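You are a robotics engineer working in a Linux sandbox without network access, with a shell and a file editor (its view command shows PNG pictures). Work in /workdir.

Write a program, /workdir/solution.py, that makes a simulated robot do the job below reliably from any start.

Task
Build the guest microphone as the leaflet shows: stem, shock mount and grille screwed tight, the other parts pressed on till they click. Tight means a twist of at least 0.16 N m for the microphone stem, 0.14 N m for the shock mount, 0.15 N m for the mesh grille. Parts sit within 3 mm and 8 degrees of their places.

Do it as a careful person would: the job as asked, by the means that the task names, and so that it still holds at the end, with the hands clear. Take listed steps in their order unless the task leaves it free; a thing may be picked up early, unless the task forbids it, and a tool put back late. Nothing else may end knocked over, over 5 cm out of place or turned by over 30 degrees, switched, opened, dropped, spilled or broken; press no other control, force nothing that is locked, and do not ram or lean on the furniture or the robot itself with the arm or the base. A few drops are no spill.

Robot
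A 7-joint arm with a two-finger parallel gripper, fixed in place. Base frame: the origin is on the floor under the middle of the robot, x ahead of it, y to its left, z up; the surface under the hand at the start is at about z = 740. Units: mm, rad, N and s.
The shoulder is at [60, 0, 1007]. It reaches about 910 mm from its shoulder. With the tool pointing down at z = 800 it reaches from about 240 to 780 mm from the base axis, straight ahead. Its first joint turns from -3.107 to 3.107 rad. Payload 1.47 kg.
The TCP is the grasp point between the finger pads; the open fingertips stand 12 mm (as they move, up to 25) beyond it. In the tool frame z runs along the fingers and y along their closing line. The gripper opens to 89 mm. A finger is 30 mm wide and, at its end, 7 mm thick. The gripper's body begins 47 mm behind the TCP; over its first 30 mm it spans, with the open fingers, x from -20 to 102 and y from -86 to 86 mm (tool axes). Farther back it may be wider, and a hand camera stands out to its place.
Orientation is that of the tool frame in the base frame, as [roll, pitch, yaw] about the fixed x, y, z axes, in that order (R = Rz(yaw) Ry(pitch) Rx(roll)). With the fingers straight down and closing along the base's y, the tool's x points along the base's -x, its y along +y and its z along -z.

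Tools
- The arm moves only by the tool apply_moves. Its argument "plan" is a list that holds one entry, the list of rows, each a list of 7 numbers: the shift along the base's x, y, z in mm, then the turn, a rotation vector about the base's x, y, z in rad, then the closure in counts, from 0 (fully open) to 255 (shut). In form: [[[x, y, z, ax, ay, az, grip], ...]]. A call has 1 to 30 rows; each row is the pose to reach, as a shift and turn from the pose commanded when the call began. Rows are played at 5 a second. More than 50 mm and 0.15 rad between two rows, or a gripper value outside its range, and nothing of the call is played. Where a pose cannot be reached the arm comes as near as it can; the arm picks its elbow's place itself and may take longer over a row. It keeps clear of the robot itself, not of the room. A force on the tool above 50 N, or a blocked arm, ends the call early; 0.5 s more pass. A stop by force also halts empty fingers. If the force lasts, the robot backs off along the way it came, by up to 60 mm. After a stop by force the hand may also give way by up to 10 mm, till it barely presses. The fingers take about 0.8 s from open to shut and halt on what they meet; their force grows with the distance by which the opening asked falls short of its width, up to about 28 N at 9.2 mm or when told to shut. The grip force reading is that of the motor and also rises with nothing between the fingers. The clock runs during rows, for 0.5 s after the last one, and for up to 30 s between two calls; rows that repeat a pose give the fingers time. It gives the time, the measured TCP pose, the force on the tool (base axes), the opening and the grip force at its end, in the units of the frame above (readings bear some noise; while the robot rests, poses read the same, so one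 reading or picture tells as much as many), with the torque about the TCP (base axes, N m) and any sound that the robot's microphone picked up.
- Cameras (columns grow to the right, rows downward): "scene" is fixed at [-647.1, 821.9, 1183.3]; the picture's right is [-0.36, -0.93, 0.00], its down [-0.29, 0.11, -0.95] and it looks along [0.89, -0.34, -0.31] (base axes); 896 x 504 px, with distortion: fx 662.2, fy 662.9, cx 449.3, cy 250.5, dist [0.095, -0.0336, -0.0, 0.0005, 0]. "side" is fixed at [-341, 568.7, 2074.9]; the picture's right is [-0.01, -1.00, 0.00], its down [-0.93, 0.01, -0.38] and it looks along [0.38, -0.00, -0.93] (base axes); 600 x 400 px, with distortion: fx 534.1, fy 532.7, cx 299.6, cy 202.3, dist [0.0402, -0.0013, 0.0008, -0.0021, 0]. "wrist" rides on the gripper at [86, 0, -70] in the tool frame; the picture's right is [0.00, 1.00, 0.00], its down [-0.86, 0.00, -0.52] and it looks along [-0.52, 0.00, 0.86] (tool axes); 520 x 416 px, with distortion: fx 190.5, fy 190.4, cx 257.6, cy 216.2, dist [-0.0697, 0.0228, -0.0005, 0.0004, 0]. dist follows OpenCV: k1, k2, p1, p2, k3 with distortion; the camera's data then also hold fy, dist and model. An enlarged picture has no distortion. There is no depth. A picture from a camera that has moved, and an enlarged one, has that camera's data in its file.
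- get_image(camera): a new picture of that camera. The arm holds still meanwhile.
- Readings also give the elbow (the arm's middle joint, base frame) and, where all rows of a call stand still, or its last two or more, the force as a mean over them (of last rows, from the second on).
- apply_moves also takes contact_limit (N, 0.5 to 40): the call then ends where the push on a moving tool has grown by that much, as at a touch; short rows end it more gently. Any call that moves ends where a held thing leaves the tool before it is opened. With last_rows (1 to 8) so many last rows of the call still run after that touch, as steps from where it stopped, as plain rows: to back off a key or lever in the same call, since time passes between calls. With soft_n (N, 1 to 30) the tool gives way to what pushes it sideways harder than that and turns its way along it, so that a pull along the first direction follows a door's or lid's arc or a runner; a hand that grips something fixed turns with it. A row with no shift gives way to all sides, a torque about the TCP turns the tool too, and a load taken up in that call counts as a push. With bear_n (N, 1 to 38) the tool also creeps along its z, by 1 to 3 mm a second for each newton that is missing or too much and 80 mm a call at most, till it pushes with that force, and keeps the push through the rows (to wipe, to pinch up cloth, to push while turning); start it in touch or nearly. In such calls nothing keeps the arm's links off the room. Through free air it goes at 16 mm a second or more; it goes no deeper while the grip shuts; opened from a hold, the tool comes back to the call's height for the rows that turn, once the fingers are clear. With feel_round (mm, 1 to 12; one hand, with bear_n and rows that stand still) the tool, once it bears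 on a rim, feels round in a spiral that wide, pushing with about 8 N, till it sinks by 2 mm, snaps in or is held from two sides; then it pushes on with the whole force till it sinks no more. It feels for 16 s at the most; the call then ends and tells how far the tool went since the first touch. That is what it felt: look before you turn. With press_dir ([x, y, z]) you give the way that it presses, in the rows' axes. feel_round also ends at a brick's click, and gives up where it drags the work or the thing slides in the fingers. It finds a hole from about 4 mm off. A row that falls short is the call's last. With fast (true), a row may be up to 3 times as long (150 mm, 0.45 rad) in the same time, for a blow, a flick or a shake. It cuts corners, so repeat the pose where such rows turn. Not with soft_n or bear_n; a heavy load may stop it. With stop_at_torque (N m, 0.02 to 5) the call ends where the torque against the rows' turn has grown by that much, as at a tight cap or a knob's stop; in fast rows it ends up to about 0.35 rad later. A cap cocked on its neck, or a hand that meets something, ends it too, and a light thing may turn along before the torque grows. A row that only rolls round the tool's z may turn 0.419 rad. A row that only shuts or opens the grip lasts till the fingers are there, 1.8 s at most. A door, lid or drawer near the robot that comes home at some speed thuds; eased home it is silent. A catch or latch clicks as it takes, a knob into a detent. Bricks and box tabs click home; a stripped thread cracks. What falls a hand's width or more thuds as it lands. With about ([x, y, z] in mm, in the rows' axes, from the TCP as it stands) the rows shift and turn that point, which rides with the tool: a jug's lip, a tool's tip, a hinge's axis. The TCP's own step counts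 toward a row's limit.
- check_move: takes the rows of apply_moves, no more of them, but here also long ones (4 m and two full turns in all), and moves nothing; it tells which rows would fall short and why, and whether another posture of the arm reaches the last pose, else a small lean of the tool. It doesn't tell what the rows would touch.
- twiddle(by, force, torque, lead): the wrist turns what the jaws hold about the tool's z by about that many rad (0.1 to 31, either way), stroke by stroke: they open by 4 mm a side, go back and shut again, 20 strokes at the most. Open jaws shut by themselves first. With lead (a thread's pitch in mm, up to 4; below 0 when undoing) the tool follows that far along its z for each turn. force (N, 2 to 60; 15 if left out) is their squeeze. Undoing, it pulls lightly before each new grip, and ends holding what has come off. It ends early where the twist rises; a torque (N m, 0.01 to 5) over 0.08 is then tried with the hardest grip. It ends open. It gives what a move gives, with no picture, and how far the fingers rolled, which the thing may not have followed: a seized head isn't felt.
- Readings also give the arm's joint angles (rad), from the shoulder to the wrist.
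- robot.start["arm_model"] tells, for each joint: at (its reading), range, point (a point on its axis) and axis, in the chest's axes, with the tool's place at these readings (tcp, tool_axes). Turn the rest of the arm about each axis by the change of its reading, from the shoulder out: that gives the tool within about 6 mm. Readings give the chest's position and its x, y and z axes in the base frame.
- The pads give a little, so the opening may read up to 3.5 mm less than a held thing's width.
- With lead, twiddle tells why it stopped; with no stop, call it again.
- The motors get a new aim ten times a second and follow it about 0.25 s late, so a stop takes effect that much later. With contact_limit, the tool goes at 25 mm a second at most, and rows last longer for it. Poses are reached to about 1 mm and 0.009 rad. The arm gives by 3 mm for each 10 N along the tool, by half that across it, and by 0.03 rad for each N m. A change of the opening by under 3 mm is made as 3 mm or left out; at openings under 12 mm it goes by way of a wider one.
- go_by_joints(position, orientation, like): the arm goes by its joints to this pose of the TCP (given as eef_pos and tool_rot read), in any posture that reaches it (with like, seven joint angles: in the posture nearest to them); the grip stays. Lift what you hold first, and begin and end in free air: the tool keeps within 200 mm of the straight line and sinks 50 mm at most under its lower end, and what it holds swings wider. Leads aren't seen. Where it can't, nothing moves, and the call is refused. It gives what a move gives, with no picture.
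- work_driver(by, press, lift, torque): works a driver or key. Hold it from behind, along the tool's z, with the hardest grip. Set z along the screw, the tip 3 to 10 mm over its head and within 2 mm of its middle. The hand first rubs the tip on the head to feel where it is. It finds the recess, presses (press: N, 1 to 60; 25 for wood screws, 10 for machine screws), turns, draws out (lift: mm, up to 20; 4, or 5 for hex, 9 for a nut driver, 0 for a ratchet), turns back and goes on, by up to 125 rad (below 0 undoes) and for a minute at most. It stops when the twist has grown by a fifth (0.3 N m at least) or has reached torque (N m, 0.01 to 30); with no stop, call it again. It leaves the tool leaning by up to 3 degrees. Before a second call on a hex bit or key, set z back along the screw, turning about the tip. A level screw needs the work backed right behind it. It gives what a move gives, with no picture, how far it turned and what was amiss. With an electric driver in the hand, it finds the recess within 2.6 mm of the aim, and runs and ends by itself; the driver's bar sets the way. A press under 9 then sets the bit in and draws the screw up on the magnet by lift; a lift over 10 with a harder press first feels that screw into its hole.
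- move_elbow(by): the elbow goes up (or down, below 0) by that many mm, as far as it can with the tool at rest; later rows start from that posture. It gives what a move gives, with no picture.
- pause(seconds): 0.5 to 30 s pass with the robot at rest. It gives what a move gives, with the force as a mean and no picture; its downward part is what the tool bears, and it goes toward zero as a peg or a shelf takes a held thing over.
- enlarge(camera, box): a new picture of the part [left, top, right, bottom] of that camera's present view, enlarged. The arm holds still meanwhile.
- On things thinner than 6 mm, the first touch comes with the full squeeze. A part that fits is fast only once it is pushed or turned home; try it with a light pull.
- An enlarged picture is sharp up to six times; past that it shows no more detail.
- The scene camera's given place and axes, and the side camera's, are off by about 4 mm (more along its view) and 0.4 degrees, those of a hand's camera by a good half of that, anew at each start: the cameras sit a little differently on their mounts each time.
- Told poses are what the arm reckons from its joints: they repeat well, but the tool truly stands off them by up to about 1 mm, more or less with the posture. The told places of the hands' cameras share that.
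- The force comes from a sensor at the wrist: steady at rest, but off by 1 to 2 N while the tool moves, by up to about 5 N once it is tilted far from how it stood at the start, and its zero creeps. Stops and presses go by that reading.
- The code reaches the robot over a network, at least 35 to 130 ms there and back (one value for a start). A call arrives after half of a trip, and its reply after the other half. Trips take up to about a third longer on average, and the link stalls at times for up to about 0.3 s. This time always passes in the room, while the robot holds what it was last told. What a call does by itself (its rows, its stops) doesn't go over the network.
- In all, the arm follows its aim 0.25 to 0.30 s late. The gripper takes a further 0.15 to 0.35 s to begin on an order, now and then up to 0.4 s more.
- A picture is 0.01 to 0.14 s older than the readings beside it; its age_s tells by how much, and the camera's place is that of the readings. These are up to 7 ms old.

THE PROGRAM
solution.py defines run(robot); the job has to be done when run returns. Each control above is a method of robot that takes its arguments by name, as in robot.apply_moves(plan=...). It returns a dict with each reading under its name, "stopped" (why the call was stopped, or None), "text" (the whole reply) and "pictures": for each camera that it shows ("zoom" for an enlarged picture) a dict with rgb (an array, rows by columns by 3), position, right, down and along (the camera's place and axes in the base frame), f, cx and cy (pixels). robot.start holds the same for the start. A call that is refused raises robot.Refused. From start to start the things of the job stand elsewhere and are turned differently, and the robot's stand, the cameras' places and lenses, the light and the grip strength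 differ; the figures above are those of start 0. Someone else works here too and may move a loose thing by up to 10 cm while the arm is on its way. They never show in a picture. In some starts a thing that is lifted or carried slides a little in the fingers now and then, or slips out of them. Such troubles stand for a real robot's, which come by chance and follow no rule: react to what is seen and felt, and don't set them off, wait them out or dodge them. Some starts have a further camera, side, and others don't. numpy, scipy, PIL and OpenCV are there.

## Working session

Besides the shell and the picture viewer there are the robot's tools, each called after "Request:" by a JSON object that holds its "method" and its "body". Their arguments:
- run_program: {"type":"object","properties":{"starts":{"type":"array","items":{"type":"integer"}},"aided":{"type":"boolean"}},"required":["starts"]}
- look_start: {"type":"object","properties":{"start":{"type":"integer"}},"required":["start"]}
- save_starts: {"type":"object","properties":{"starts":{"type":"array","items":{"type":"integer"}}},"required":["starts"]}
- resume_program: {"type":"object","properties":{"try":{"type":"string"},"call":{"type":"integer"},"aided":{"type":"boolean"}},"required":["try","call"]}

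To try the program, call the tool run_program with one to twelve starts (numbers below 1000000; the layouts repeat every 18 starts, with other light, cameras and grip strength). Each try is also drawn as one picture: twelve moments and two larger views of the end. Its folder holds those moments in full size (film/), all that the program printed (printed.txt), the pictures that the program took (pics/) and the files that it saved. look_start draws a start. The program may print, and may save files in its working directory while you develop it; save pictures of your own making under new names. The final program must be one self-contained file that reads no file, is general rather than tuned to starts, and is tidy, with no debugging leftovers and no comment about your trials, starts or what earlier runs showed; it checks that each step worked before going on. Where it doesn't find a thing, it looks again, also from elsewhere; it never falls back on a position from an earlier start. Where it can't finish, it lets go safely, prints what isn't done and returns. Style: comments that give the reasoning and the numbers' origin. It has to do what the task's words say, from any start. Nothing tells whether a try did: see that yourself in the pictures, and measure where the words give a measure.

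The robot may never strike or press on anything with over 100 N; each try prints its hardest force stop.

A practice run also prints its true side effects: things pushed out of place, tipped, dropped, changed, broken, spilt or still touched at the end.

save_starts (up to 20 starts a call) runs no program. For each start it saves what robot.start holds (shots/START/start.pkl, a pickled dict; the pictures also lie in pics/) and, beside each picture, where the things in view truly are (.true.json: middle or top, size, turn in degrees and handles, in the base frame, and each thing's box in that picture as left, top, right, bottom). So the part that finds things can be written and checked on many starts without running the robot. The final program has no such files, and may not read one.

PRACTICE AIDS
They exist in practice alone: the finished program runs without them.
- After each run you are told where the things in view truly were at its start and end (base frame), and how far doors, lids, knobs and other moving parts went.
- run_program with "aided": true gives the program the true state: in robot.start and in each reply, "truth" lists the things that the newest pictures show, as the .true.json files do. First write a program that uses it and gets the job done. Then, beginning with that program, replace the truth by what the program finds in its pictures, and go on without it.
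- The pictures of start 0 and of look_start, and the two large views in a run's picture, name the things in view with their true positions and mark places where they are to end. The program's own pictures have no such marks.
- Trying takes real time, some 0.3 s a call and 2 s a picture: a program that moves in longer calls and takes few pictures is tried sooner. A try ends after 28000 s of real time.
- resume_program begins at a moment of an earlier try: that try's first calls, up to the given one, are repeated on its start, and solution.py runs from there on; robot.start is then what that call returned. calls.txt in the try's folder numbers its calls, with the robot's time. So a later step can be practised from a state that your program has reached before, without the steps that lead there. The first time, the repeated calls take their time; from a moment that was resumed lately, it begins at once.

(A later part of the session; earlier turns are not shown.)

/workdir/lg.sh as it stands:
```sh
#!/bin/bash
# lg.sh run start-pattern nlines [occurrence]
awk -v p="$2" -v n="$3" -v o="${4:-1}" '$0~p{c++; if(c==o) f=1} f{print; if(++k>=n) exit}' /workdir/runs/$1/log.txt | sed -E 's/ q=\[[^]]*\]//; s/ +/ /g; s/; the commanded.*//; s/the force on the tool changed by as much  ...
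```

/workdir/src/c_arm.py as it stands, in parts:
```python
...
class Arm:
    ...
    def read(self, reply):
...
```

```bash
cd /workdir; cat src/e_eyes.py
```

```text
# ----------------------------------------------------------------------------------------------
# Looking for things with the hand's camera
# ----------------------------------------------------------------------------------------------

LEAST_MERIT = 0.75  # seen closely, a part in its true pose scores 0.95 to 1.6
LEAST_FAR_MERIT = 0.5  # from afar, 0.7 or more
LEAST_SUPPORT = 0.3  # edges found: 0.45 to 0.9 of a thing that is there, under 0.2 of one gone
LEVEL_SPREAD = np.array([1, 1, 0, 0, 0, 0.015])  # of a thing that rests flat: x, y and heading


class Eyes:
    def __init__(self, robot, arm, room):
        self.robot, self.arm, self.room = robot, arm, room
        self.lens = robot.start["pictures"]["wrist"]
        self.mounting = inv(arm.tool) @ camera_pose(self.lens)  # as told, in the tool frame
        self.correction = None  # of that, once it has been measured
        self.tint = None
        self.sweeps = 0
        self.in_doubt = True  # whether things need a new survey
        # The board shows in the first pictures well enough to tell where to look closer.
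        patch = green_patch([View(picture) for picture in robot.start["pictures"].values()])
        ahead = np.arctan2(arm.tool[1, 3], arm.tool[0, 3])
        under_hand = turned(UP, ahead - np.pi / 2) @ pose((0, 500, TABLE_Z))
        room.board.pose = patch[0] if patch else under_hand

    def take(self, box):
        """An enlarged picture, with the gripper blanked out."""
        try:
            reply = self.robot.enlarge(camera="wrist", box=[float(side) for side in box])
        except self.robot.Refused as refusal:
            raise Setback(f"a picture was refused ({refusal})") from refusal
        view = View(reply["pictures"]["zoom"], self.tint)
        if self.correction is not None:
            view.frame = view.frame @ self.correction
        pieces = [carry(self.arm.tool, piece) for piece in gripper_pieces(self.arm.opening)]
        view.logs = blanked(view, view.logs, pieces)
        return view

    def zoom(self, point, radius):
        """A picture of a ball round a point."""
        lens, (rows, columns) = self.lens, self.lens["rgb"].shape[:2]
        seen = carry(inv(self.arm.tool @ self.mounting), point[None])[0]
        depth = max(seen[2], 30)
        ray = np.clip(seen[:2] / depth, -1.3, 1.3)
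        bend = 1 + lens["dist"][0] * (ray @ ray) + lens["dist"][1] * (ray @ ray) ** 2
        middle = np.array([lens["cx"], lens["cy"]]) + lens["f"] * ray * bend
        # Off the axis a ball's picture is stretched; past six times there is no more detail.
        half = max(lens["f"] * radius / depth * np.sqrt(1 + ray @ ray), rows / 12)
        half = min(half, rows / 2) * np.array([columns / rows, 1])
        middle = np.clip(middle, half, np.array([columns, rows]) - half)
        return self.take([*(middle - half), *(middle + half)])

    def look_at(self, thing):
        return self.zoom(thing.centre, thing.shape.radius + 12)

    def sweep(self):
        """Wide pictures from four stations; each sweep turns the hand another way."""
        arm, (rows, columns) = self.arm, self.lens["rgb"].shape[:2]
        turn = (0, 0.5, -0.5, 1.2, -1.2)[self.sweeps % 5]
        self.sweeps += 1
        views = []
        # With the camera on the far side and a lean of 0.2 rad, the picture above the fingers
        # spans the board and the table's near edge; with 0.7, the board and the leaflet.
        for along, lean in ((-170, 0.2), (0, 0.2), (0, 0.7), (170, 0.2)):
            hand = turned(EX, lean) @ turned(UP, turn - np.pi / 2) @ HAND_DOWN
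            offsets = grid([0, -40, 40], [0, -50, 50], [0, 60, 200])
            stations = self.room.board.pose @ pose(offsets + (along, -60, SAFE_Z + 20 - TABLE_Z))
            paths = arm.ranked((stations @ hand)[:, None], arm.moving_points(), 20,
                               merits=-length(offsets))
            if arm.go_to_first(paths) is None:
                continue
            for left in (0, 0.41):
                view = self.take([left * columns, 0, (left + 0.59) * columns, 0.59 * rows])
                view.logs = blanked(view, view.logs, hulls_of([arm.held] if arm.held else []))
                views.append(view)
        return views

    def find_board(self):
        """Sweeps till the pictures hold the whole board, and gives them."""
        board, expected = self.room.board, self.room.board.pose
        for aside in (-0.6, 0.6, -1.2, 0.3, -0.3, 0):
            views = self.sweep()
            if self.correction is not None and views:  # it is measured already, and fixed
                return views
            patch = green_patch(views) if views else None
            if patch is None:
                board.pose = turned(UP, aside) @ expected  # look further round the robot
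                continue
            moved = length(place_of(patch[0]) - place_of(board.pose))
            board.pose = patch[0]
            if moved < 100 and np.abs(patch[1] - BOARD_SIZE).max() < 40:
                self.tint = np.median(np.concatenate([view.tones[view.green] for view in views]), 0)
                for view in views:
                    view.tint = self.tint
                return views
        raise Setback("the work board is not in sight")

    def spot(self, thing, views, allowed, last):
        """The thing's pose in wide pictures, or None; the last known pose is tried too."""
        room = self.room
        search = Search(thing, views, room, left_out=room.known(but=[thing, room.holder]))
        if thing.blob:
            offsets = grid(*[[-0.5, 0, 0.5]] * 2, [0]) * thing.blob
            guesses = search.guesses(search.places(allowed), offsets)
        else:  # too large to make a patch of its own: try it everywhere
            guesses = search.guesses([np.zeros(3)], MAP[::7, ::7][allowed[::7, ::7]])
        merit, found = search.best(guesses)
        if last is not None and search.best([last])[0] > max(merit - 0.15, LEAST_FAR_MERIT):
            return last  # which may come from a closer look
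        return found if merit > LEAST_FAR_MERIT else None

    def survey(self):
        """Finds anew all that is loose on and round the board."""
        room = self.room
        views = self.find_board()
        self.sort_out(views)
        if self.correction is None:
            self.calibrate(views)
            for thing in room.known(but=[room.foot]):  # the corrected pictures tell better
                thing.pose = None
            fit_edges(room.board, views, 5 * LEVEL_SPREAD, [room.foot])
            self.sort_out(views)
        self.in_doubt = False

    def sort_out(self, views):
        """Tells from wide pictures what is where."""
        room = self.room
        screen, near = room.parts[-1], room.beyond_board(MAP) < 220
        loose = [part for part in room.parts if part not in [*room.built, self.arm.held]]
        last = {thing: thing.pose for thing in [room.foot, *loose]}
        assembly = room.assembly()
        if self.correction is not None:  # from afar it may seem turned round; it is known better
            turn = heading_of(inv(room.board.pose) @ room.foot.pose)
            assembly.stances = stances(assembly.shape, turned(UP, turn + np.linspace(-1, 1, 9)))
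        for thing in last:
            thing.pose = None
        room.place_foot(None)
        found = self.spot(assembly, views, near, last[room.foot])
        room.place_foot(last[room.foot] if found is None else found)
        if room.leaflet.pose is None:
            behind = (np.abs(room.on_board(MAP)[..., :2] - (0, 310)) < (250, 130)).all(2)
            room.leaflet.pose = self.spot(room.leaflet, views, behind, None)
        # Large and plainly coloured parts go first, so that they can't be taken for the others.
        for part in sorted(loose, key=lambda part: (part.round, part.twist > 0, -part.blob)):
            part.pose = self.spot(part, views, near, last[part])
            if part is screen and room.holder.pose is None:
                room.holder.pose = screen.pose
            elif part is screen and screen.pose is None:
                screen.pose = self.spot(room.fallen_screen, views, near, None)
        for part in loose:  # what did not show is still kept clear of
            part.pose = last[part] if part.pose is None else part.pose
        self.map_clutter(views)
        if found is None:
            raise Setback("the microphone foot is not in sight")
        if room.holder.pose is None:  # the hand must not go down beside a tall thing unseen
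            raise Setback("the pop screen is not in sight")

    def map_clutter(self, views):
        """Marks the cells that no picture shows as bare table or board, or as a known thing."""
        room = self.room
        bare = [blanked(view, view.likeness[..., [BOARD, WOOD]].max(2), hulls_of(room.known()))
                for view in views]
        maps = from_above(views, bare, TABLE_Z)
        unknown = np.isfinite(maps).any(0) & (np.nan_to_num(maps).max(0) < 0.25)
        unknown &= room.on_board(MAP)[..., 1] > -BOARD_SIZE[1] / 2  # nearer lies the floor
        # What is under 20 mm wide is a shadow or a fringe.
        unknown = cv2.morphologyEx(np.uint8(unknown), cv2.MORPH_OPEN, np.ones((5, 5), np.uint8))
        room.clutter = cv2.distanceTransform(1 - unknown, cv2.DIST_L2, 5).clip(0, 250) * CELL

    def calibrate(self, far_views):
        """Measures where the camera sits on the hand, and corrects the far pictures by that: the
        foot must be in one place in near pictures with the hand rolled all round. An error in
        the camera's aim cannot be told from one in its place, and is taken up with it."""
        arm, room, foot = self.arm, self.room, self.room.foot
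        near_views = []
        outward = np.arctan2(foot.centre[1], foot.centre[0])
        for roll in (0.8, 2.3, -0.8, -2.3):
            stations = (pose(foot.centre + np.outer((145, 200, 260), UP))
                        @ turned(UP, outward + np.pi + roll) @ HAND_DOWN)
            paths = arm.ranked(stations[:, None], arm.moving_points(), 25, merits=(40, 20, 0))
            if arm.go_to_first(paths) is not None:
                near_views.append(self.look_at(foot))
        results, others = [], room.known(but=[foot])
        for flip in (0, np.pi):  # from afar, the foot's two ends look alike
            trial = Thing(foot.name, foot.shape, pose=foot.pose @ turned(UP, flip))
            views = list(map(copy, near_views))
            fit = fit_edges(trial, views, 5 * LEVEL_SPREAD, others, (8, 6, 4, 3, 2, 2, 1.3, 1.3),
                            camera_spread=2.5)  # as the data sheet gives it
            supports = [fit_edges(copy(trial), [view], LEVEL_SPREAD, others, (1.3,)).support
                        for view in views]
            results.append((supports, trial.pose, fit.correction))
        supports, found, correction = max(results, key=lambda result: sum(result[0]))
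        if len(supports) < 2 or min(supports) < LEAST_SUPPORT:
            raise Setback("the foot is not where it seemed to be")
        foot.pose, self.correction = found, correction
        for view in far_views:
            view.frame = view.frame @ correction

    def close_views(self, thing):
        """Pictures of a thing from three sides, from as near as the arm can safely come."""
        arm, centre, radius = self.arm, thing.centre, thing.shape.radius
        across = np.cross(unit(centre * (1, 1, 0)), UP)
        hands = (turned(across, np.array([0, 0.45]))[:, None] @ turned(UP, full_circle(12))
                 @ HAND_DOWN).reshape(-1, 4, 4)
        # Where in the picture the thing shall be (above the fingers), and how far off.
        aims = unit(grid([-0.45, 0, 0.45], [-0.6, -0.3, 0], [1]))
        aims = np.concatenate([aims * (distance + 1.2 * radius) for distance in (160, 260)])
        places = centre - carry(hands @ self.mounting, aims)
        tools = shifted(hands[:, None], places).reshape(-1, 4, 4)
        sights = place_of(tools @ self.mounting) - centre
        lines = centre + sights[:, None] * np.linspace(0.15, 1, 18)[:, None]
        openness = self.room.distance(lines, ignore=[thing, arm.held]).min(1).clip(0, 25)
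        # From about 30 degrees off the vertical both a part's top and its side show.
        merits = openness - length(sights) / 25 - 30 * np.abs(np.arccos(unit(sights)[:, 2]) - 0.52)
        views = []
        for _ in range(3):
            apart = np.min([length(unit(sights) - unit(view.eye - centre)) for view in views]
                           + [np.full(len(tools), 0.7)], axis=0)
            paths = arm.ranked(tools[:, None], arm.moving_points(), 25, merits=merits + 50 * apart)
            if arm.go_to_first(paths) is not None:
                views.append(self.zoom(centre, radius + 20))
        return views

    def find_on_seat(self, part, views):
        """The part's pose if it is on its place, partly on or askew; else None. Among things of
        like colours, only its edges tell."""
        home = self.room.home(part)
        askew = pose(UP * part.entry, np.cross(UP, turned(UP, full_circle(6))[:, :3, 0]) * 0.35)
        partly = pose(np.outer(np.arange(0, part.entry + 3, 4), UP))
        trials = [Thing(part.name, part.shape, pose=home @ guess) for guess in [*partly, *askew]]
        others = self.room.known(but=[part])
        supports = [fit_edges(trial, views, part.shake, others).support for trial in trials]
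        return trials[np.argmax(supports)].pose if max(supports) > 1.4 * LEAST_SUPPORT else None

    def inspect(self, part):
        """Takes a close look where the part is believed to be; tells whether it is there."""
        room = self.room
        views = self.close_views(part)
        if not views:
            raise Setback("the hand can't get near enough to see it")
        found = self.find_on_seat(part, views) if room.near_home(part) else None
        if found is None:
            search = Search(part, views, room)
            near = grid(*[[-7, 0, 7]] * 2, [0])
            merit, found = search.best([part.pose, *search.guesses([part.centre], near)])
            if found is not None:  # the two ends of a part can look much alike
                flipped = found @ pose(2 * part.shape.centre) @ turned(EY, np.pi)
                merit, found = search.best([found, search.shaken(flipped)])
            if merit < LEAST_MERIT:
                return False
        # The pop screen's faces look alike. Standing, it is to face on the foot as it does now;
        # lying, its upper face is to end away from the microphone, where the hand has room.
        backward = not part.round and found[:3, 0] @ (room.foot.pose[:3, 0] - UP) < 0
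        part.pose = found @ turned(UP, np.pi * backward)
        if not part.round and length(place_of(found) - place_of(room.holder.pose)) < 10:
            room.holder.pose = part.pose
        return True

    def locate(self, part):
        room = self.room
        if part.pose is not None and not room.near_home(part):  # it may have slipped in mid-air
            part.pose = room.settled(part.shape, part.pose)
        for attempt in range(5):
            if attempt == 2:  # it may have dropped onto its own place
                part.pose = shifted(room.home(part), UP * part.rest)
            elif attempt or part.pose is None:
                self.survey()
            if part.pose is not None and self.inspect(part):
                return
            part.pose = None
        raise Setback("it is nowhere in sight")

    def check(self, thing, view, spread, if_hidden=False):
        """Corrects a thing's pose from one picture; tells whether the thing is there."""
        trial = copy(thing)
        others = [other for other in self.room.known() if other.name != thing.name]
        fit = fit_edges(trial, [view], spread, others)
        if fit.support > LEAST_SUPPORT:
            thing.pose = trial.pose
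        return fit.support > LEAST_SUPPORT if fit.count else if_hidden

    def check_hold(self, views):
        """Corrects the held part's pose in the fingers; tells whether it was made out.

        The pads fix it across them, so it can only slide and swing between them.
        """
        arm, part, views = self.arm, self.arm.held, list(map(copy, views))
        sight = (part.centre - views[0].eye) @ arm.tool[:3, :3]
        axes = turned(EY, np.arctan2(sight[0], sight[2]))  # the tool's, with z along that line
        for view in views:
            view.frame = inv(arm.tool @ axes) @ view.frame
        flattening = arm.opening / arm.held_width if part.squeeze else 1
        squashed = inv(arm.hold) @ np.diag([1, flattening, 1, 1]) @ arm.hold
        middle, down = pose(part.shape.centre), -UP @ (arm.tool @ axes)[:3, :3]
        before = inv(axes) @ arm.hold @ middle

        def fitted(stride, spread):
            x, z, swing = stride
            start = pose((x, 0, z), EY * swing) @ inv(axes) @ arm.hold
            trial = Thing(part.name, part.shape, pose=start @ squashed)
            fit, found = fit_edges(trial, views, spread), trial.pose @ inv(squashed)
            # One camera tells distance only to 4 mm, and hardly at all for the pop screen, which
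            # it sees on edge. But a part either stays put, or its weight draws it straight down.
            step = step_between(before, found @ middle)
            drop = step[0] / down[0] if abs(step[0]) > 1.5 else 0
            error = step[2] - (drop * down[2] if 0 < drop < 14 else 0)
            if abs(error) < (4 if part.round else 12) and length(step[3:]) < 0.04:
                line = place_of(found @ middle) - views[0].eye
                found = shifted(found, -line * error / line[2])
            return fit, found

        def merit(fit, found):
            """Counts edges, lest a pose gain by hiding some. Long slides are the rarer ones, and
            swings rarer still."""
            step = step_between(before, found @ middle)
            gain = (fit.support - LEAST_SUPPORT) * fit.count / max(kept.count, 50)
            return gain - 0.002 * length(step[:3]) - 5 * min(length(step[3:]), 0.15) ** 2

        kept, found = fitted((0, 0, 0), (2.5, 0.4, 2.5, 0.004, 0.008, 0.004))
        fit = kept
        strides = grid([-7, 0, 7], [-7, 0, 7], [0])
        if kept.support < 1.5 * LEAST_SUPPORT:  # try all that the pads could still hold
            swings = np.outer((4 / part.shape.radius, 0.35, 0.6), (-1, 1)).ravel()
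            strides = grid(*[np.arange(-21, 22, 7)] * 2, swings)
        slid = max((fitted(stride, (2.5, 0.4, 2.5, 0.004, 0.05, 0.004)) for stride in strides),
                   key=lambda result: merit(*result))
        if merit(*slid) > merit(kept, found) + 0.08:
            fit, found = slid
        if fit.support > LEAST_SUPPORT:
            arm.take_hold(part, axes @ found)
        return fit.support > LEAST_SUPPORT
```

```bash
cd /workdir; cat harness.py | head -150; cat summ.py; cat t18.py; ls runs | tail -30
```

```text
# development wrapper: logs calls, fits and truth
import time as _t, traceback as _tb, os as _os, pickle as _pk
_log=open('log.txt','w',buffering=1); _truth={}; _B=[None]; _n=[0]; _last=[None]; _views=[]
np.set_printoptions(precision=2,suppress=True,linewidth=200)
def L(*a): print(*a,file=_log)
class _Proxy:
    def __init__(s,r):
        s._r=r; s.start=r.start; s.Refused=r.Refused; s._note(r.start)
    def _note(s,r):
        for t in r.get('truth') or []:
            o=_truth.get(t['name']); _truth[t['name']]=t
            if o and np.linalg.norm(np.subtract(o['centre'],t['centre']))>8 and not(_B[0] and _B[0].arm.held and _B[0].arm.held.name==t['name']): L(f"  TRUTH {t['name']} {o['centre']} -> {t['centre']} tilt {t['tilt']} at #{_n[0]}")
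    def __getattr__(s,name):
        f=getattr(s._r,name)
        def g(**k):
            _n[0]+=1
            try: r=f(**k)
            except Exception as e: L(f'  #{_n[0]} {name} REFUSED {e}'); raise
            s._note(r)
            if name in('apply_moves','move_elbow'):
                rows=k.get('plan',[[[0]]])[0]; o={a:b for a,b in k.items() if a not in('plan','press_dir')}
                L(f"  #{_n[0]} t={r['time_s']} n={len(rows)} {np.array(rows[-1])} {o or ''} -> {r['eef_pos']} w={r['gripper_width']} F={r['force']} Mz={r['moment'][2]} q={np.array(r['joint angles'])} {r.get('heard') or ''} {(r['stopped'] or '')[:90]}")
            elif name=='check_move':
                if 'every row' not in r['text']: L(f'  #{_n[0]} check {r["text"][:200]}')
            elif name=='enlarge': _last[0]=r['pictures']['zoom']['rgb']
            return r
        return g
def _err(t):
    tr=_truth.get(t.name)
    if t is None: return 'none'
    if t.pose is None: return f'{t.name} None'
    s=f'{t.name} c={t.centre.round(1)} tilt={np.degrees(tilt_of(t.pose)):.1f}'
    if tr: s+=f" err={(t.centre-tr['centre']).round(1)} true tilt={tr['tilt']}"
    if t.name in('microphone foot','pop screen'): s+=f" yaw={np.degrees(heading_of(t.pose)):.1f}/{tr and tr['yaw']}"
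    return s
def _draw(view,things,tag):
    im=(255*(view.rgb[:,:,::-1]/255)**0.75).astype(np.uint8).copy()
    im[~np.isfinite(view.logs[...,0])]//=2
    for t in things:
        if t.pose is None: continue
        c=visible_edges(t,view,[o for o in _B[0].room.known() if o.name!=t.name])
        for u in view.pixels(carry(t.pose,t.shape.edges[c])):
            if np.abs(u).max()<5000: cv2.circle(im,tuple((u*8).round().astype(int)),6,(0,0,255),-1,cv2.LINE_AA,3)
    _os.makedirs('o',exist_ok=True); cv2.imwrite(f'o/{view.n:04d}_{tag}.jpg',im)
def _wrap(cls,name,after=None,before=True):
    f=getattr(cls,name)
    def g(self,*a,**k):
        if before: L(f"{name} {a[0].name if a and hasattr(a[0],'name') else ''} cpu={_t.process_time():.0f}")
        try: r=f(self,*a,**k)
        except Setback as e:
            if before: L(f'SETBACK in {name}: {e}')
            raise
        if after: after(self,r,*a,**k)
        return r
    setattr(cls,name,g)
_sup=[0]; _sups=[]; _fe=fit_edges
def fit_edges(*a,**k):
    r=_fe(*a,**k); _sup[0]=r[0]; _sups.append(r[0]); return r
_merit=[0,0]
def _a(s,r,*a): r.rgb=_last[0]; r.n=_n[0]; _views.append(r); del _views[:-12]
_wrap(Eyes,'take',_a,False)
def _a(s,r,*a): _merit[1]=_merit[0]; _merit[0]=r[0]
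_wrap(Search,'best',_a,False)
def _a(s,r,t,*a):
    t=copy(t); t.pose=r
    if t.name=='microphone foot': t.shape=FOOT_SHAPE
    L(f'  spot {_merit[0]:.2f} {_merit[1]:.2f}',_err(t))
_wrap(Eyes,'spot',_a,False)
def _a(s,r):
    for t in s.room.known(): L('  =',_err(t))
    L('  correction',step_between(np.eye(4),s.correction)*[1,1,1,1e3,1e3,1e3])
    for v in _views[-12:]: _draw(v,s.room.known(),'survey')
    cv2.imwrite(f'o/{_n[0]:04d}_clutter.jpg',(s.room.clutter.clip(0,60)*4).astype(np.uint8))
_wrap(Eyes,'survey',_a)
def _a(s,r,*a): L('  calibrate supports',np.array(_sups[-10:]))
_wrap(Eyes,'calibrate',_a)
def _a(s,r,t):
    L(f'  inspect {r} {_merit[0]:.2f}',_err(t))
    for v in _views[-3:]: _draw(v,[t],'inspect')
_wrap(Eyes,'inspect',_a)
def _a(s,r,t,v):
    L('  on_seat',r is not None,np.array(_sups[-12:]))
_wrap(Eyes,'find_on_seat',_a,False)
def _a(s,r,t,v,*a,**k): L(f'  check {r} {_sup[0]:.2f} pic {v.n}',_err(t)); _draw(v,[t]+([s.arm.held] if s.arm.held else []),'check')
_wrap(Eyes,'check',_a,False)
_ch=Eyes.check_hold
def _g(s,vs):
    h=s.arm.hold; p=s.arm.held; del _sups[:]; r=_ch(s,vs); tr=_truth.get(p.name)
    L(f'  hold {r} H0={_sups[0]:.2f} H1={np.nanmax(_sups[1:]):.2f} pic {vs[0].n} moved {step_between(h,s.arm.hold)*[1,1,1,57,57,57]}',_err(p),'tool err',tr and ((p.centre-tr['centre'])@s.arm.tool[:3,:3]).round(1))
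    for v in vs: _draw(v,[p],'hold')
    _pk.dump(dict(name=p.name,hold=h,tool=s.arm.tool,opening=s.arm.opening,truth=tr,views=[(cv2.imencode('.jpg',v.rgb,[1,97])[1],v.frame,v.focal,v.middle) for v in vs]),open(f'o/{vs[0].n:04d}_hold.pkl','wb'))
    return r
Eyes.check_hold=_g
_ap=Builder.approach
def _g(s,p):
    _pk.dump(dict(part=p.name,poses={t.name:t.pose for t in [s.room.board,*s.room.known()]},built=len(s.room.built),clutter=s.room.clutter.astype(np.float16),reply={k:v for k,v in s.arm.reply.items() if k not in('pictures','truth')}),open(f'o/{_n[0]:04d}_room.pkl','wb'))
    return _ap(s,p)
Builder.approach=_g
def _a(s,r,p): L(f'  approach slant={180-np.degrees(tilt_of(r[1])):.0f} lean={180-np.degrees(tilt_of(r[0])):.0f} hold={place_of(r[1])}')
_wrap(Builder,'approach',_a)
def _a(s,r,p): L(f'  inserted over_seat={p.pose[2,3]-s.room.home(p)[2,3]:.1f}')
_wrap(Builder,'insert',_a)
for _m in ('pick','park','screw','press','back_off','advance','retire'): _wrap(Builder,_m)
def _a(s,r,*a): _B[0]=s
_wrap(Builder,'__init__',_a,False)
_run=run
def run(robot):
    t0=_t.time()
    try: _run(_Proxy(robot))
    except Exception: L(_tb.format_exc()); print('CRASH',_tb.format_exc()[-300:])
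    L(f'END calls={_n[0]} real={_t.time()-t0:.0f} cpu={_t.process_time():.0f}')
import re,glob,sys,numpy as np
def vec(s): return np.array([float(x) for x in re.split(r'[ ,]+',s.strip()) if x])
for f in sorted(glob.glob(f'runs/{sys.argv[1]}_*/log.txt')):
    T=open(f).read(); L=T.split('\n')
    sup=[float(m) for m in re.findall(r'check True ([\d.]+)',T)]
    hs=[max(float(a),float(b)) for a,b in re.findall(r'hold True H0=([\d.]+) H1=([\d.]+)',T)]
    ins=[float(m) for m in re.findall(r'inspect True ([\d.]+)',T)]
    ev=[re.sub(r'microphone |\.0','',l.strip()) for l in L if 'TRUTH' in l and not ('foam' in l and re.search(r'9[58]\d\.0\] tilt',l))]
    print(f[5:-8],re.findall(r'END (.*)',T),f'check>={min(sup+[9]):.2f} hold>={min(hs+[9]):.2f} insp>={min(ins+[9]):.2f}','survey',T.count('\nsurvey')+T.startswith('survey'),'park',T.count('\npark'),'rub',T.count("'bear_n': 4"),'spiral',T.count('feel_round'),'cramped',T.count("robot's body"),'false',len(re.findall(r'(check|hold|inspect) False',T)),'thud',T.count('thud'),'slants',re.findall(r'slant=(-?\d+)',T))
    for e in ev: print('     ',e)
import re,glob,numpy as np
np.set_printoptions(precision=1,suppress=True,linewidth=200)
def vec(s): return np.array([float(x) for x in re.split(r'[ ,]+',s.strip()) if x])
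import sys
for f in sorted(glob.glob('runs/0[2-9]*/log.txt')):
    if int(f[5:8])<int(sys.argv[1]): continue
    L=open(f).read().split('\n')
    try:
        i=max(k for k,l in enumerate(L) if l.startswith('screw mesh grille')); j=next(k for k,l in enumerate(L) if k>i and l.startswith('insert foam'))
    except (ValueError,StopIteration): continue
    e=next(k for k in range(i,j) if L[k].startswith('advance foam'))
    rows=[l for l in L[i:e] if re.search(r' w=4[0-4]\.',l)]
    axis=np.median([vec(re.search(r'-> \[(.*?)\]',l)[1]) for l in rows],0)[:2]
    c=[l for l in L[i:e] if 'check True' in l and 'grille' in l][-1]
    cc=vec(re.search(r'c=\[(.*?)\]',c)[1])[:2]; tr=cc-vec(re.search(r'err=\[(.*?)\]',c)[1])[:2]
    k=next(k for k in range(j,len(L)) if L[k].startswith(('press','SETBACK')))
    holds=[l for l in L[j:k] if l.startswith('  hold')]
    if not holds: continue
    h=holds[-1]; ferr=vec(re.search(r'err=\[(.*?)\]',h)[1]); 
    m=re.search(r'tool err \[(.*?)\]',h); terr=vec(m[1]) if m else None
    g=[l for l in L[j:k] if 'check' in l and 'grille' in l]
    if not g: continue
    g=g[-1]; gc=vec(re.search(r'c=\[(.*?)\]',g)[1])[:2]; gtr=gc-vec(re.search(r'err=\[(.*?)\]',g)[1])[:2]
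    touch=[l for l in L[j:k] if "'contact_limit': 2.5" in l]
    if not touch: continue
    t=vec(re.search(r'-> \[(.*?)\]',touch[-1])[1]); F=vec(re.search(r'F=\[(.*?)\]',touch[-1])[1])
    T=[l for l in L[j:k+8] if 'TRUTH foam' in l]
    o=re.search(r'\[(.*?)\] -> \[(.*?)\] tilt (\d+)',T[0]) if T else None
    print(f[5:-8].ljust(13),'axis-true',axis-tr,'conf-true',cc-tr,'moved',gtr-tr,'used-true',gc-gtr,'ferr',ferr[:2],'tool',terr,'tcp-axis',t[:2]-axis,'z',t[2], 'off',vec(o[1])[:2]-gtr if o else None,'->',(vec(o[2])[2],o[3]) if o else None)
046_start67
047_start71
048_start71
049_start71
050_start71
051_start71
052_start71
053_start71
054_start71
055_start80
055_start81
055_start82
055_start83
055_start84
055_start85
055_start86
056_start87
056_start88
056_start89
056_start90
056_start91
056_start92
056_start93
060_start227
060_start89
060_start93
060_start94
060_start95
060_start96
060_start97
```

```bash
cd /workdir; cat src/d_vision.py
```

```text
# ----------------------------------------------------------------------------------------------
# Seeing
# ----------------------------------------------------------------------------------------------

# Colours as measured on the things: log of red over green, of blue over green and of brightness,
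# each less that of the board in the same light; then the spread of each.
PALETTE = np.array([
    [0.01, 0.00, -0.10, 0.045, 0.03, 0.35],  # BOARD
    [0.47, -0.08, 0.20, 0.035, 0.035, 0.30],  # WOOD
    [0.33, 0.10, 0.15, 0.08, 0.06, 0.35],  # STEEL
    [0.34, 0.14, -0.65, 0.09, 0.05, 0.22],  # BLACK
    [0.33, 0.12, -0.20, 0.06, 0.05, 0.18],  # GREY
    [0.37, 0.09, 0.55, 0.04, 0.05, 0.22],  # WHITE
    [0.06, 0.38, -0.10, 0.07, 0.07, 0.30],  # BLUE
    [0.38, -0.38, -0.10, 0.12, 0.14, 0.40],  # GOLD
    [0.76, -0.38, 0.00, 0.07, 0.12, 0.25],  # ORANGE
    [0.78, -0.25, -0.65, 0.08, 0.12, 0.20],  # CAVITY
], np.float32)


def camera_pose(picture):
    frame = pose(picture["position"])
    frame[:3, :3] = np.transpose([picture[axis] for axis in ("right", "down", "along")])
    return frame


class View:
    """An enlarged (so undistorted) picture, and the camera's pose."""

    def __init__(self, picture, tint=None):
        # Logarithms make contrasts the same in light and shade; the 20 keeps black's grain down.
        self.logs = cv2.GaussianBlur(np.log(picture["rgb"].astype(np.float32) + 20), (0, 0), 0.9)
        self.focal, self.middle = picture["f"], np.array([picture["cx"], picture["cy"]])
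        self.frame = camera_pose(picture)
        self.tint = tint  # the board's colour in this camera

    @cached_property
    def tones(self):
        red, green, blue = np.moveaxis(self.logs, 2, 0)
        return np.dstack([red - green, blue - green, (red + green + blue) / 3])

    @property
    def green(self):
        """The board in a wide picture, whatever the colour cast. Wood fills much of that; the
        board's red lies 0.47 under the wood's, and that of grey things only 0.15."""
        red, blue = self.tones[..., 0], self.tones[..., 1]
        return (red < np.nanpercentile(red, 80) - 0.31) & (blue < np.nanmedian(blue) + 0.2)

    @cached_property
    def likeness(self):
        """For each pixel and colour, how much more it is like that than like the ground."""
        tones = self.tones - self.tint
        fits = np.dstack([np.exp(-0.5 * (((tones - row[:3]) / row[3:]) ** 2).sum(2))
                          for row in PALETTE])
        rivals = fits[..., [BOARD, WOOD]].sum(2, keepdims=True) * (np.arange(len(PALETTE)) > WOOD)
        return fits / (fits + rivals + 0.04)

    @property
    def eye(self):
        return place_of(self.frame)

    def local(self, points):
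        return (points - self.eye) @ self.frame[:3, :3]

    def pixels(self, points):
        local = self.local(points)
        return self.middle + self.focal * local[..., :2] / np.maximum(local[..., 2:], 1)

    def sample(self, image, pixels):
        """An image's values at a 2-D array of pixels; NaN where they fall outside."""
        return cv2.remap(image, pixels.astype(np.float32), None, cv2.INTER_LINEAR,
                         borderMode=cv2.BORDER_CONSTANT, borderValue=[np.nan] * 4)


def hidden(points, eye, things):
    """Which of the points lie behind these things, as seen from the eye."""
    strides = np.r_[1.5, 3, 5, np.arange(8, 40, 4), np.arange(40, 300, 7)]
    rays = points[:, None] + unit(eye - points)[:, None] * strides[:, None]
    covered = np.zeros(len(points), bool)
    for thing in things:
        covered |= thing.shape.distance(thing.pose, rays, 0).min(1) < -0.5
    return covered


def visible_edges(thing, view, others):
    """Indices of the edge samples that should show in this view."""
    shape = thing.shape
    towards = unit(carry(inv(thing.pose), view.eye[None]) - shape.edges)
    faces = ((shape.before * towards).sum(1) > 0) * 1 + ((shape.after * towards).sum(1) > 0)
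    chosen = np.flatnonzero((faces == 1) | (faces == 2) & shape.marked)
    # Edges that run towards the eye crowd together in the picture: thin them out to match.
    crosswise = np.cumsum(length(np.cross(shape.tangents, towards))[chosen])
    chosen = chosen[np.diff(np.floor(crosswise), prepend=0) > 0]
    return chosen[~hidden(carry(thing.pose, shape.edges[chosen]), view.eye, [thing, *others])]


def edge_misses(view, points, tangents, reach):
    """Looks for the picture's edge within reach (mm) across each of these edge samples.

    Gives for those in the picture: the points, how far off the edge lies (mm), how clear it is
    (0 to 1), and the direction in which the point would have to go.
    """
    pixels = view.pixels(points)
    along = unit(view.pixels(points + 0.1 * tangents) - pixels)
    across = along[:, ::-1] * [1, -1]
    local = view.local(points)
    per_mm = view.focal / local[:, 2]
    offsets = np.linspace(-1, 1, 25) * np.maximum(reach * per_mm, 2.5)[:, None]
    line = pixels[:, None] + across[:, None] * offsets[..., None]
    along = along * np.maximum(0.6 * per_mm, 1)[:, None]  # a mean over 3 mm evens the mesh out
    slope = sum(side * view.sample(view.logs, line + (side * across + aside * along)[:, None])
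                for side in (-1, 1) for aside in range(-2, 3)) / 5
    inside = np.isfinite(slope).all(axis=(1, 2))
    strength = np.nan_to_num(length(slope))
    # Steps of 0.15 (in logs, over 2 px) are well above the board's lines and the wood's grain.
    clear = strength[:, 1:-1] ** 2 / (strength[:, 1:-1] ** 2 + 0.15 ** 2)
    peaks = (strength[:, 1:-1] >= strength[:, :-2]) & (strength[:, 1:-1] > strength[:, 2:])
    nearness = np.exp(-0.7 * np.linspace(-1, 1, 25)[1:-1] ** 2)
    rows, best = np.arange(len(points)), np.argmax(clear * peaks * nearness, axis=1)
    a, b, c = (strength[rows, best + k] for k in range(3))
    between = np.clip(0.5 * (c - a) / np.maximum(2 * b - a - c, 1e-6), -0.5, 0.5)
    miss = (offsets[rows, best + 1] + between * (offsets[:, 1] - offsets[:, 0])) / per_mm
    way = np.c_[across, -(across * local[:, :2]).sum(1) / local[:, 2]] @ view.frame[:3, :3].T
    return points[inside], miss[inside], (clear * peaks)[rows, best][inside], way[inside]


Fit = namedtuple("Fit", "support count correction")


def fit_edges(thing, views, spread, others=(), reaches=(5, 4, 3, 2, 1.3, 1.3), camera_spread=0):
    """Moves the thing's pose till its edges lie on those of the pictures.

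    The spread tells how far it may be off (shift in mm, turn in rad; 0 holds it). With a camera
    spread (mm), the camera's place on the hand is fitted too and the views are corrected. Gives
    the share of the edge samples that were found in place (none if too few are in view to tell),
    their count, and the correction of the camera.
    """
    spreads = np.r_[spread, [camera_spread] * 3]
    moved, correction, support = np.zeros(9), np.eye(4), 0.0
    for reach in reaches:
        rows, misses, clears = [], [], []
        for view in views:
            chosen = visible_edges(thing, view, others)
            if not len(chosen):
                continue
            points, miss, clear, way = edge_misses(
                view, carry(thing.pose, thing.shape.edges[chosen]),
                thing.shape.tangents[chosen] @ thing.pose[:3, :3].T, reach)
            turning = np.cross(points - thing.centre, way)
            rows.append(np.c_[way, turning, -way @ view.frame[:3, :3]] * spreads)
            misses.append(miss)
            clears.append(clear)
        if sum(map(len, misses)) < 12:
            return Fit(0.0, 0, correction)
        rows, misses, clears = map(np.concatenate, (rows, misses, clears))
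        step = np.zeros(9)
        for _ in range(4):  # reweighted least squares, so that stray edges count for little
            weights = clears / (1 + ((misses - rows @ step) / (0.3 * reach)) ** 2)
            normal = rows.T @ (rows * weights[:, None]) + np.eye(9)
            step = np.linalg.solve(normal, rows.T @ (weights * misses) - moved)
        support = np.mean(clears * np.exp(-((misses - rows @ step) / 0.8) ** 2))
        moved, step, centre = moved + step, step * spreads, thing.centre
        thing.pose = pose(centre + step[:3], step[3:6]) @ pose(-centre) @ thing.pose
        correction = correction @ pose(step[6:])
        for view in views:
            view.frame = view.frame @ pose(step[6:])
    return Fit(support, len(misses), correction)


def hulls_of(things):
    return [carry(thing.pose, hull) for thing in things for hull in thing.shape.hulls]


def blanked(view, image, hulls):
    """A copy of an image of the view, with NaN where the solids round these point sets show."""
    mask = np.zeros(image.shape[:2], np.uint8)
    for points in hulls:
        points = points[view.local(points)[:, 2] > 10]
        if len(points) > 2:
            cv2.fillConvexPoly(mask, cv2.convexHull(view.pixels(points).astype(np.int32)), 1)
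    image = image.astype(np.float32)
    image[cv2.dilate(mask, np.ones((5, 5), np.uint8)) > 0] = np.nan
    return image


def from_above(views, images, height):
    """The images as maps of a level plane; NaN where one does not show it."""
    return np.array([view.sample(image, view.pixels(MAP + UP * height))
                     for view, image in zip(views, images)])


def known_mean(values, weights=1.0, axis=0, slack=1e-6):
    """A weighted mean that passes over NaN; slack pulls it to zero where little is known."""
    weights = weights * np.isfinite(values)
    return (np.nan_to_num(values) * weights).sum(axis) / (weights.sum(axis) + slack)


def green_patch(views):
    """Pose and size of the rectangle round the largest green patch on the table, or None."""
    maps = from_above(views, [view.green.astype(np.float32) for view in views], BOARD_Z)
    mask = (np.nan_to_num(maps).max(0) > 0.5).astype(np.uint8)
    mask = cv2.morphologyEx(mask, cv2.MORPH_OPEN, np.ones((3, 3), np.uint8))
    count, labels, stats, _ = cv2.connectedComponentsWithStats(mask)
    if count < 2 or stats[1:, cv2.CC_STAT_AREA].max() * CELL ** 2 < 0.1 * BOARD_SIZE.prod():
        return None
    cells = MAP[labels == 1 + np.argmax(stats[1:, cv2.CC_STAT_AREA])]
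    middle, size, degrees = cv2.minAreaRect(cells[:, :2].astype(np.float32))
    frame = pose((*middle, TABLE_Z), UP * np.radians(degrees + 90 * (size[0] < size[1])))
    if frame[:2, 1] @ middle < 0:  # its y shall point away from the robot
        frame = frame @ turned(UP, np.pi)
    return frame, np.sort(size)[::-1]


def colour_scores(shape, poses, view, likeness):
    """How well each pose has the thing's colours inside its outline, and not just outside.

    Gives the scores (1 at best) and the share of the thing that the view shows.
    """
    def look_up(points, colours):
        column, row = np.moveaxis(view.pixels(carry(poses, points)).round().astype(int), -1, 0)
        inside = (row >= 0) & (row < len(likeness)) & (column >= 0) & (column < likeness.shape[1])
        return np.where(inside, likeness[row * inside, column * inside, colours], np.nan)

    towards = unit(carry(inv(poses), view.eye[None])[:, 0] - shape.centre)
    facing = (towards @ shape.normals.T).clip(0)
    within = look_up(shape.spots, shape.colours)
    first = unit(np.cross(towards, (0.8, 0.6, 0.1)))
    outward = (np.cos(full_circle(20))[:, None] * first[:, None]
               + np.sin(full_circle(20))[:, None] * np.cross(towards, first)[:, None])
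    halo = shape.extremes[np.argmax(outward @ shape.extremes.T, axis=2)]
    halo = halo + outward * (2.5 + shape.radius / 25)
    sides = np.roll(halo, -1, axis=1) - halo
    around = np.concatenate([look_up(halo + sides * t, -1) for t in (0.1, 0.3, 0.5, 0.7, 0.9)], 1)
    scores = (known_mean(within, facing, axis=1)
              - known_mean(around, np.tile(length(sides), 5), axis=1))
    return scores, known_mean(np.isfinite(within), facing, axis=1)


class Search:
    """Looks for one thing in a set of views, leaving out where some other things show.

    Patches of its colours give places; there each stance is scored by colour, the best are shaken
    into better poses, and their edges decide.
    """

    def __init__(self, thing, views, room, left_out=()):
        self.thing, self.shape, self.views, self.room = thing, thing.shape, views, room
        self.images = []
        for view in views:  # with a last layer for any of its colours
            any_colour = view.likeness[..., np.unique(self.shape.colours)].max(2)
            image = np.dstack([view.likeness, any_colour])
            self.images.append(blanked(view, image, hulls_of(left_out)))

    def colour(self, poses):
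        scores, shares = np.swapaxes([colour_scores(self.shape, poses, view, image)
                                      for view, image in zip(self.views, self.images)], 0, 1)
        return known_mean(scores, shares ** 2, slack=0.1)

    def places(self, allowed):
        """The likeliest of the map's allowed cells: patches of its colours and about its size."""
        height = BOARD_Z + min(self.shape.centre[2], 18)
        layers = [image[..., -1].copy() for image in self.images]
        plan, size = known_mean(from_above(self.views, layers, height)), self.thing.blob / CELL
        blobs = (cv2.GaussianBlur(plan, (0, 0), 0.6 * size)
                 - cv2.GaussianBlur(plan, (0, 0), 1.5 * size))
        peaks = allowed & (blobs > 0.04) & (blobs == cv2.dilate(blobs, np.ones((7, 7), np.uint8)))
        return MAP[peaks][np.argsort(-blobs[peaks])[:5]]

    def guesses(self, places, offsets):
        """Rough poses at these places: the best standing, lying and upside-down ones."""
        kinds = np.round(tilt_of(self.thing.stances) / (np.pi / 2))
        found = []
        for place in places:
            poses = pose(place + offsets, UP * heading_of(self.room.board.pose))[:, None]
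            poses = self.room.settled(self.shape, poses @ self.thing.stances)
            scores = self.colour(poses.reshape(-1, 4, 4)).reshape(poses.shape[:2])
            order = np.argsort(-scores.max(0))
            for kind in np.unique(kinds):
                found += [(scores[:, k].max(), poses[scores[:, k].argmax(), k])
                          for k in order[kinds[order] == kind][:2]]
        found.sort(key=lambda entry: -entry[0])
        return [self.shaken(guess) for score, guess in found[:7] if score > 0.5 * found[0][0]]

    def shaken(self, guess):
        """Moves a pose to the mean of the best of many near ones, in narrowing rounds."""
        random = np.random.default_rng(0)

        def moved(steps):
            centre = carry(guess, self.shape.centre[None])[0]
            poses = pose(centre + steps[..., :3], steps[..., 3:]) @ pose(-centre) @ guess
            return self.room.settled(self.shape, poses)

        for width in (1, 0.6, 0.3):
            steps = random.normal(size=(100, 6)) * self.thing.shake * width
            guess = moved(steps[np.argsort(-self.colour(moved(steps)))[:12]].mean(0))
        return guess

    def best(self, guesses):
        """The merit (colour score plus share of edges found) and the pose of the best guess."""
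        others, results = self.room.known(but=[self.thing]), [(0.0, None)]
        for guess in guesses:
            trial = Thing(self.thing.name, self.shape, pose=guess)
            support = fit_edges(trial, self.views, self.thing.shake, others).support
            doubt = 0.1 * (tilt_of(trial.pose) > 2.4)  # parts are seldom left on their heads
            merit = self.colour(trial.pose[None])[0] + support - doubt
            results.append((merit, trial.pose))
        return max(results, key=lambda result: result[0])
```

```bash
cd /workdir; cat > t33.py <<'E'
import re,glob,collections,sys
res=collections.defaultdict(list)
for f in sorted(glob.glob('runs/0[4-9]*/log.txt')):
    part=None; last=None
    for l in open(f):
        m=re.match(r'advance (.*?) cpu',l)
        if m: part=m[1]
        if ('snap' in l or 'click' in l) and l.startswith('  #'):
            b=re.search(r"'bear_n': (\d+)",l)
            res[part].append(b[1] if b else 'm')
for k,v in res.items(): print(k,collections.Counter(v))
E
python t33.py; ./lg.sh 060_start89 "press foam" 40 | cut -c1-260
```

```text
microphone body Counter({'21': 32, '26': 2})
microphone capsule Counter({'26': 20, '21': 14})
foam cover Counter({'6': 23, 'm': 5, '11': 2, '16': 2, '21': 1, '26': 1})
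pop screen Counter({'16': 32, '21': 2})
press foam cover cpu=89
 #417 t=677.0 n=1 [0 0 0 0 0 0 255.] -> [291.0, 504.1, 1087.4] w=0.0 F=[0.0, 0.1, -0.5] Mz=0.02 
 #419 t=678.6 n=4 [-0.24 -0.57 -8.64 0 0 0.23 255 ] -> [291.3, 504.2, 1078.5] w=0.0 F=[0.1, -0.6, -0.3] Mz=0.02 
 check False 0.13 pic 420 foam cover c=[290.8 503.5 955.1] tilt=0.0 err=[2.8 -6.5 -30.9] true tilt=15
SETBACK in press: it is not to be seen on its place
SETBACK in advance: it is not to be seen on its place
back_off cpu=90
 #421 t=680.0 n=1 [0 0 0 0 0 0 220.62] -> [291.1, 504.2, 1078.5] w=12.1 F=[0.1, -0.2, -0.4] Mz=0.03 
 #422 t=682.4 n=3 [0.05 0.05 45 0 0 0 220.62] {'contact_limit': 10} -> [290.8, 504.3, 1123.9] w=12.1 F=[0.1, -0.4, -0.5] Mz=0.03 
advance foam cover cpu=90
inspect foam cover cpu=90
 #424 t=684.0 n=4 [-62.69 36.13 23.55 0 0 0.25 220.62] -> [227.8, 540.4, 1148.0] w=12.1 F=[-0.2, -0.2, -0.3] Mz=0.03 
 #427 t=688.4 n=16 [160.67 -111.66 9.85 0 0.01 -1.57 220.62] -> [389.2, 428.2, 1157.4] w=12.1 F=[-0.2, -0.4, -0.4] Mz=0.03 
 #430 t=693.4 n=20 [-82.89 -45.69 0.2 0 0 2.1 220.62] -> [306.0, 383.1, 1157.0] w=12.1 F=[0.2, -0.2, -0.4] Mz=0.03 
 on_seat True [0.54 0.54 0.54 0.54 0.54 0.54 0.16 0.24 0.46 0.55 0.3 0.14]
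 inspect True 1.19 foam cover c=[287.6 508.8 984.8] tilt=14.9 err=[-0.4 -1.2 -1.2] true tilt=15
press foam cover cpu=92
 #432 t=696.3 n=1 [0 0 0 0 0 0 255.] -> [306.2, 383.1, 1157.1] w=0.0 F=[0.3, -0.2, -0.4] Mz=0.03 
 #434 t=698.1 n=5 [-15.14 119.18 -47.73 0 0 0 255 ] -> [290.5, 502.5, 1109.4] w=0.0 F=[0.3, 0.1, 0.2] Mz=0.03 
 check True 0.61 pic 435 foam cover c=[287.4 508.3 985.5] tilt=15.0 err=[-0.6 -1.7 -0.5] true tilt=15
 #436 t=701.4 n=4 [0.38 -0.76 -64.03 0 0 0 255 ] {'contact_limit': 3.5} -> [291.5, 500.9, 1046.2] w=0.0 F=[0.3, 0.1, -0.4] Mz=0.03 
 #437 t=703.3 n=30 [-0.62 0.84 -45.15 0 0 0 255 ] {'contact_limit': 3.5} -> [292.1, 501.5, 1041.1] w=0.0 F=[-0.1, 0.0, 0.5] Mz=0.03 stopped in row 7: TOUCH
 #438 t=705.3 n=7 [0 0 0 0 0 0 255.] {'bear_n': 6, 'soft_n': 1} -> [292.1, 501.8, 1040.5] w=0.0 F=[0.4, 0.3, 6.3] Mz=0.01 
 #439 t=707.3 n=7 [0 0 0 0 0 0 255.] {'bear_n': 11, 'soft_n': 1} -> [292.1, 501.6, 1039.8] w=0.0 F=[-0.1, -0.4, 10.8] Mz=-0.01 
 #440 t=709.3 n=7 [0 0 0 0 0 0 255.] {'bear_n': 16, 'soft_n': 1} -> [292.6, 501.9, 1039.0] w=0.0 F=[-0.2, -1.6, 14.8] Mz=-0.05 
 #441 t=711.3 n=7 [0 0 0 0 0 0 255.] {'bear_n': 21, 'soft_n': 1} -> [293.5, 501.5, 1037.9] w=0.0 F=[-0.5, -3.0, 21.6] Mz=-0.05 
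 #442 t=713.3 n=7 [0 0 0 0 0 0 255.] {'bear_n': 26, 'soft_n': 1} -> [294.1, 499.6, 1036.9] w=0.0 F=[-0.1, -3.0, 25.9] Mz=-0.07 
 #443 t=715.3 n=7 [0 0 0 0 0 0 255.] {'bear_n': 31, 'soft_n': 1} -> [295.1, 497.7, 1035.0] w=0.0 F=[0.4, -4.1, 30.4] Mz=-0.1 
 #444 t=717.9 n=10 [0 0 23.25 0 0 0 255 ] {'contact_limit': 15.5} -> [291.9, 495.2, 1034.1] w=0.0 F=[0.7, -0.8, 0.3] Mz=0.03 
 #445 t=719.3 n=4 [0 0 70 0 0 0 255.] -> [292.0, 494.4, 1103.6] w=0.0 F=[-0.3, -0.5, -0.6] Mz=0.02 
SETBACK in press: it did not click
SETBACK in advance: it did not click
back_off cpu=92
 #446 t=720.5 n=1 [0 0 0 0 0 0 220.62] -> [292.0, 494.4, 1103.6] w=12.1 F=[-0.1, -0.2, -0.5] Mz=0.02 
 #447 t=722.9 n=3 [0.85 -0.1 44.99 0 0 0 220.62] {'contact_limit': 10} -> [292.7, 494.6, 1148.5] w=12.1 F=[0.1, 0.1, -0.4] Mz=0.02 
advance foam cover cpu=92
inspect foam cover cpu=92
 #449 t=724.5 n=4 [-26.33 14.32 -56.28 0 -0.02 0.03 220.62] -> [266.2, 508.8, 1092.7] w=12.1 F=[-0.3, -0.3, -0.1] Mz=0.03 
 #452 t=727.7 n=11 [111.98 7.14 6.53 0 0 -1.05 220.62] -> [378.7, 515.8, 1099.4] w=12.1 F=[0.2, 0.1, -0.3] Mz=0.04 
 #455 t=731.1 n=12 [-91.24 -158.14 -40.87 0.47 0.01 -1.03 220.62] -> [287.4, 357.7, 1058.5] w=12.1 F=[0.1, -0.2, -0.3] Mz=0.04 
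```

```bash
cd /workdir; cat > t34.py <<'E'
import re,glob,collections,sys
for f in sorted(glob.glob('runs/0[4-9]*/log.txt')):
    L=open(f).read().split('\n')
    idx=[k for k,l in enumerate(L) if l.startswith('advance foam')]
    if not idx: continue
    end=next((k for k,l in enumerate(L) if l.startswith('advance pop')),len(L))
    out=[]
    for l in L[idx[0]:end]:
        if 'TRUTH foam' in l:
            m=re.search(r'-> \[(.*?)\] tilt (\d+)',l); out.append(f"T(z{m[1].split(',')[2]} t{m[2]})")
        elif l.startswith('SETBACK in advance'): out.append('SB:'+l.split(': ')[1][:22])
        elif l.startswith('pick'): out.append('pick')
        elif "'bear_n'" in l:
            b=re.search(r"'bear_n': (\d+)",l); z=re.search(r'-> \[(.*?)\]',l)[1].split(',')[2]
            out.append(b[1]+('!' if 'snap' in l or 'click' in l else '')+'@'+z.strip())
        elif l.startswith('  #') and ('snap' in l or 'click' in l): out.append('m!')
    print(f[5:-8],' '.join(out))
E
python t34.py | cut -c1-330
```

```text
040_start66 pick T(z 955.0 t0) 6!@1006.5
040_start67 pick T(z 786.0 t126) T(z 775.0 t90) SB:it is not to be seen o pick T(z 987.0 t11) SB:it is not to be seen o 6@1035.3 11@1031.1 T(z 963.0 t3) 16@1015.6 T(z 953.0 t0) 21!@1005.7
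040_start68 pick T(z 981.0 t7) SB:it is not to be seen o T(z 954.0 t0) m! 6@1006.3
040_start69 pick T(z 955.0 t0) 6!@1007.1
040_start70 pick T(z 955.0 t0) 6!@1007.6
040_start71 pick T(z 987.0 t20) SB:it is not to be seen o pick SB:the pads no longer fee T(z 955.0 t0) 6!@1007.2
040_start72 pick T(z 973.0 t2) T(z 955.0 t0) 6!@1006.9
041_start73 pick SB:the pads no longer fee T(z 955.0 t0) 6!@1007.3
041_start74 pick T(z 985.0 t10) T(z 955.0 t0) 6@1007.6 11!@1006.7
041_start75 pick T(z 955.0 t0) 6!@1007.0
041_start76 pick SB:the pads no longer fee T(z 955.0 t0) 6!@1006.9
041_start77 pick T(z 986.0 t10) SB:it is not to be seen o 6@1038.2 11@1037.2 16@1035.5 21@1031.4 T(z 953.0 t0) 26!@1006.6
041_start78 pick T(z 955.0 t0) 6!@1006.7
041_start79 pick T(z 775.0 t0) T(z 775.0 t0) SB:it does not sit in the pick T(z 955.0 t0) 6!@1007.1
055_start80 pick T(z 775.0 t0) SB:it is no longer where  pick T(z 955.0 t0) 6!@1007.1
055_start81 pick T(z 955.0 t0) 6!@1007.3
055_start82 pick T(z 955.0 t0) m! 6@1007.0
055_start83 pick T(z 955.0 t0) m! 6@1007.1
055_start84 pick T(z 955.0 t0) 6!@1006.6
055_start85 pick T(z 955.0 t0) 6!@1006.8
055_start86 pick T(z 955.0 t0) m! 6@1006.9
056_start87 pick SB:the pads no longer fee T(z 984.0 t10) SB:it is not to be seen o T(z 955.0 t0) 6@1015.0 11!@1006.7
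056_start88 pick T(z 955.0 t0) 6!@1006.8
056_start89 pick T(z 955.0 t0) 6!@1007.1
056_start90 pick SB:the pads no longer fee T(z 955.0 t0) 6!@1006.8
056_start91 pick T(z 955.0 t0) 6!@1006.8
056_start92 pick T(z 955.0 t0) 6!@1006.2
060_start227 pick T(z 955.0 t0) m! 6@1006.7
060_start89 pick T(z 987.0 t15) SB:it is not to be seen o 6@1040.5 11@1039.8 16@1039.0 21@1037.9 26@1036.9 31@1035.0 SB:it did not click 6@1027.0 T(z 955.0 t0) 11@1011.3 16!@1006.9
060_start93 pick T(z 986.0 t9) T(z 955.0 t0) 6!@1007.4
060_start94 pick T(z 955.0 t0) 6!@1007.2
060_start95 pick T(z 955.0 t0) 6!@1006.9
060_start96 pick T(z 983.0 t9) SB:it is not to be seen o 6@1033.0 11@1025.4 T(z 953.0 t0) 16!@1006.8
060_start97 pick T(z 955.0 t0) 6!@1007.5
```

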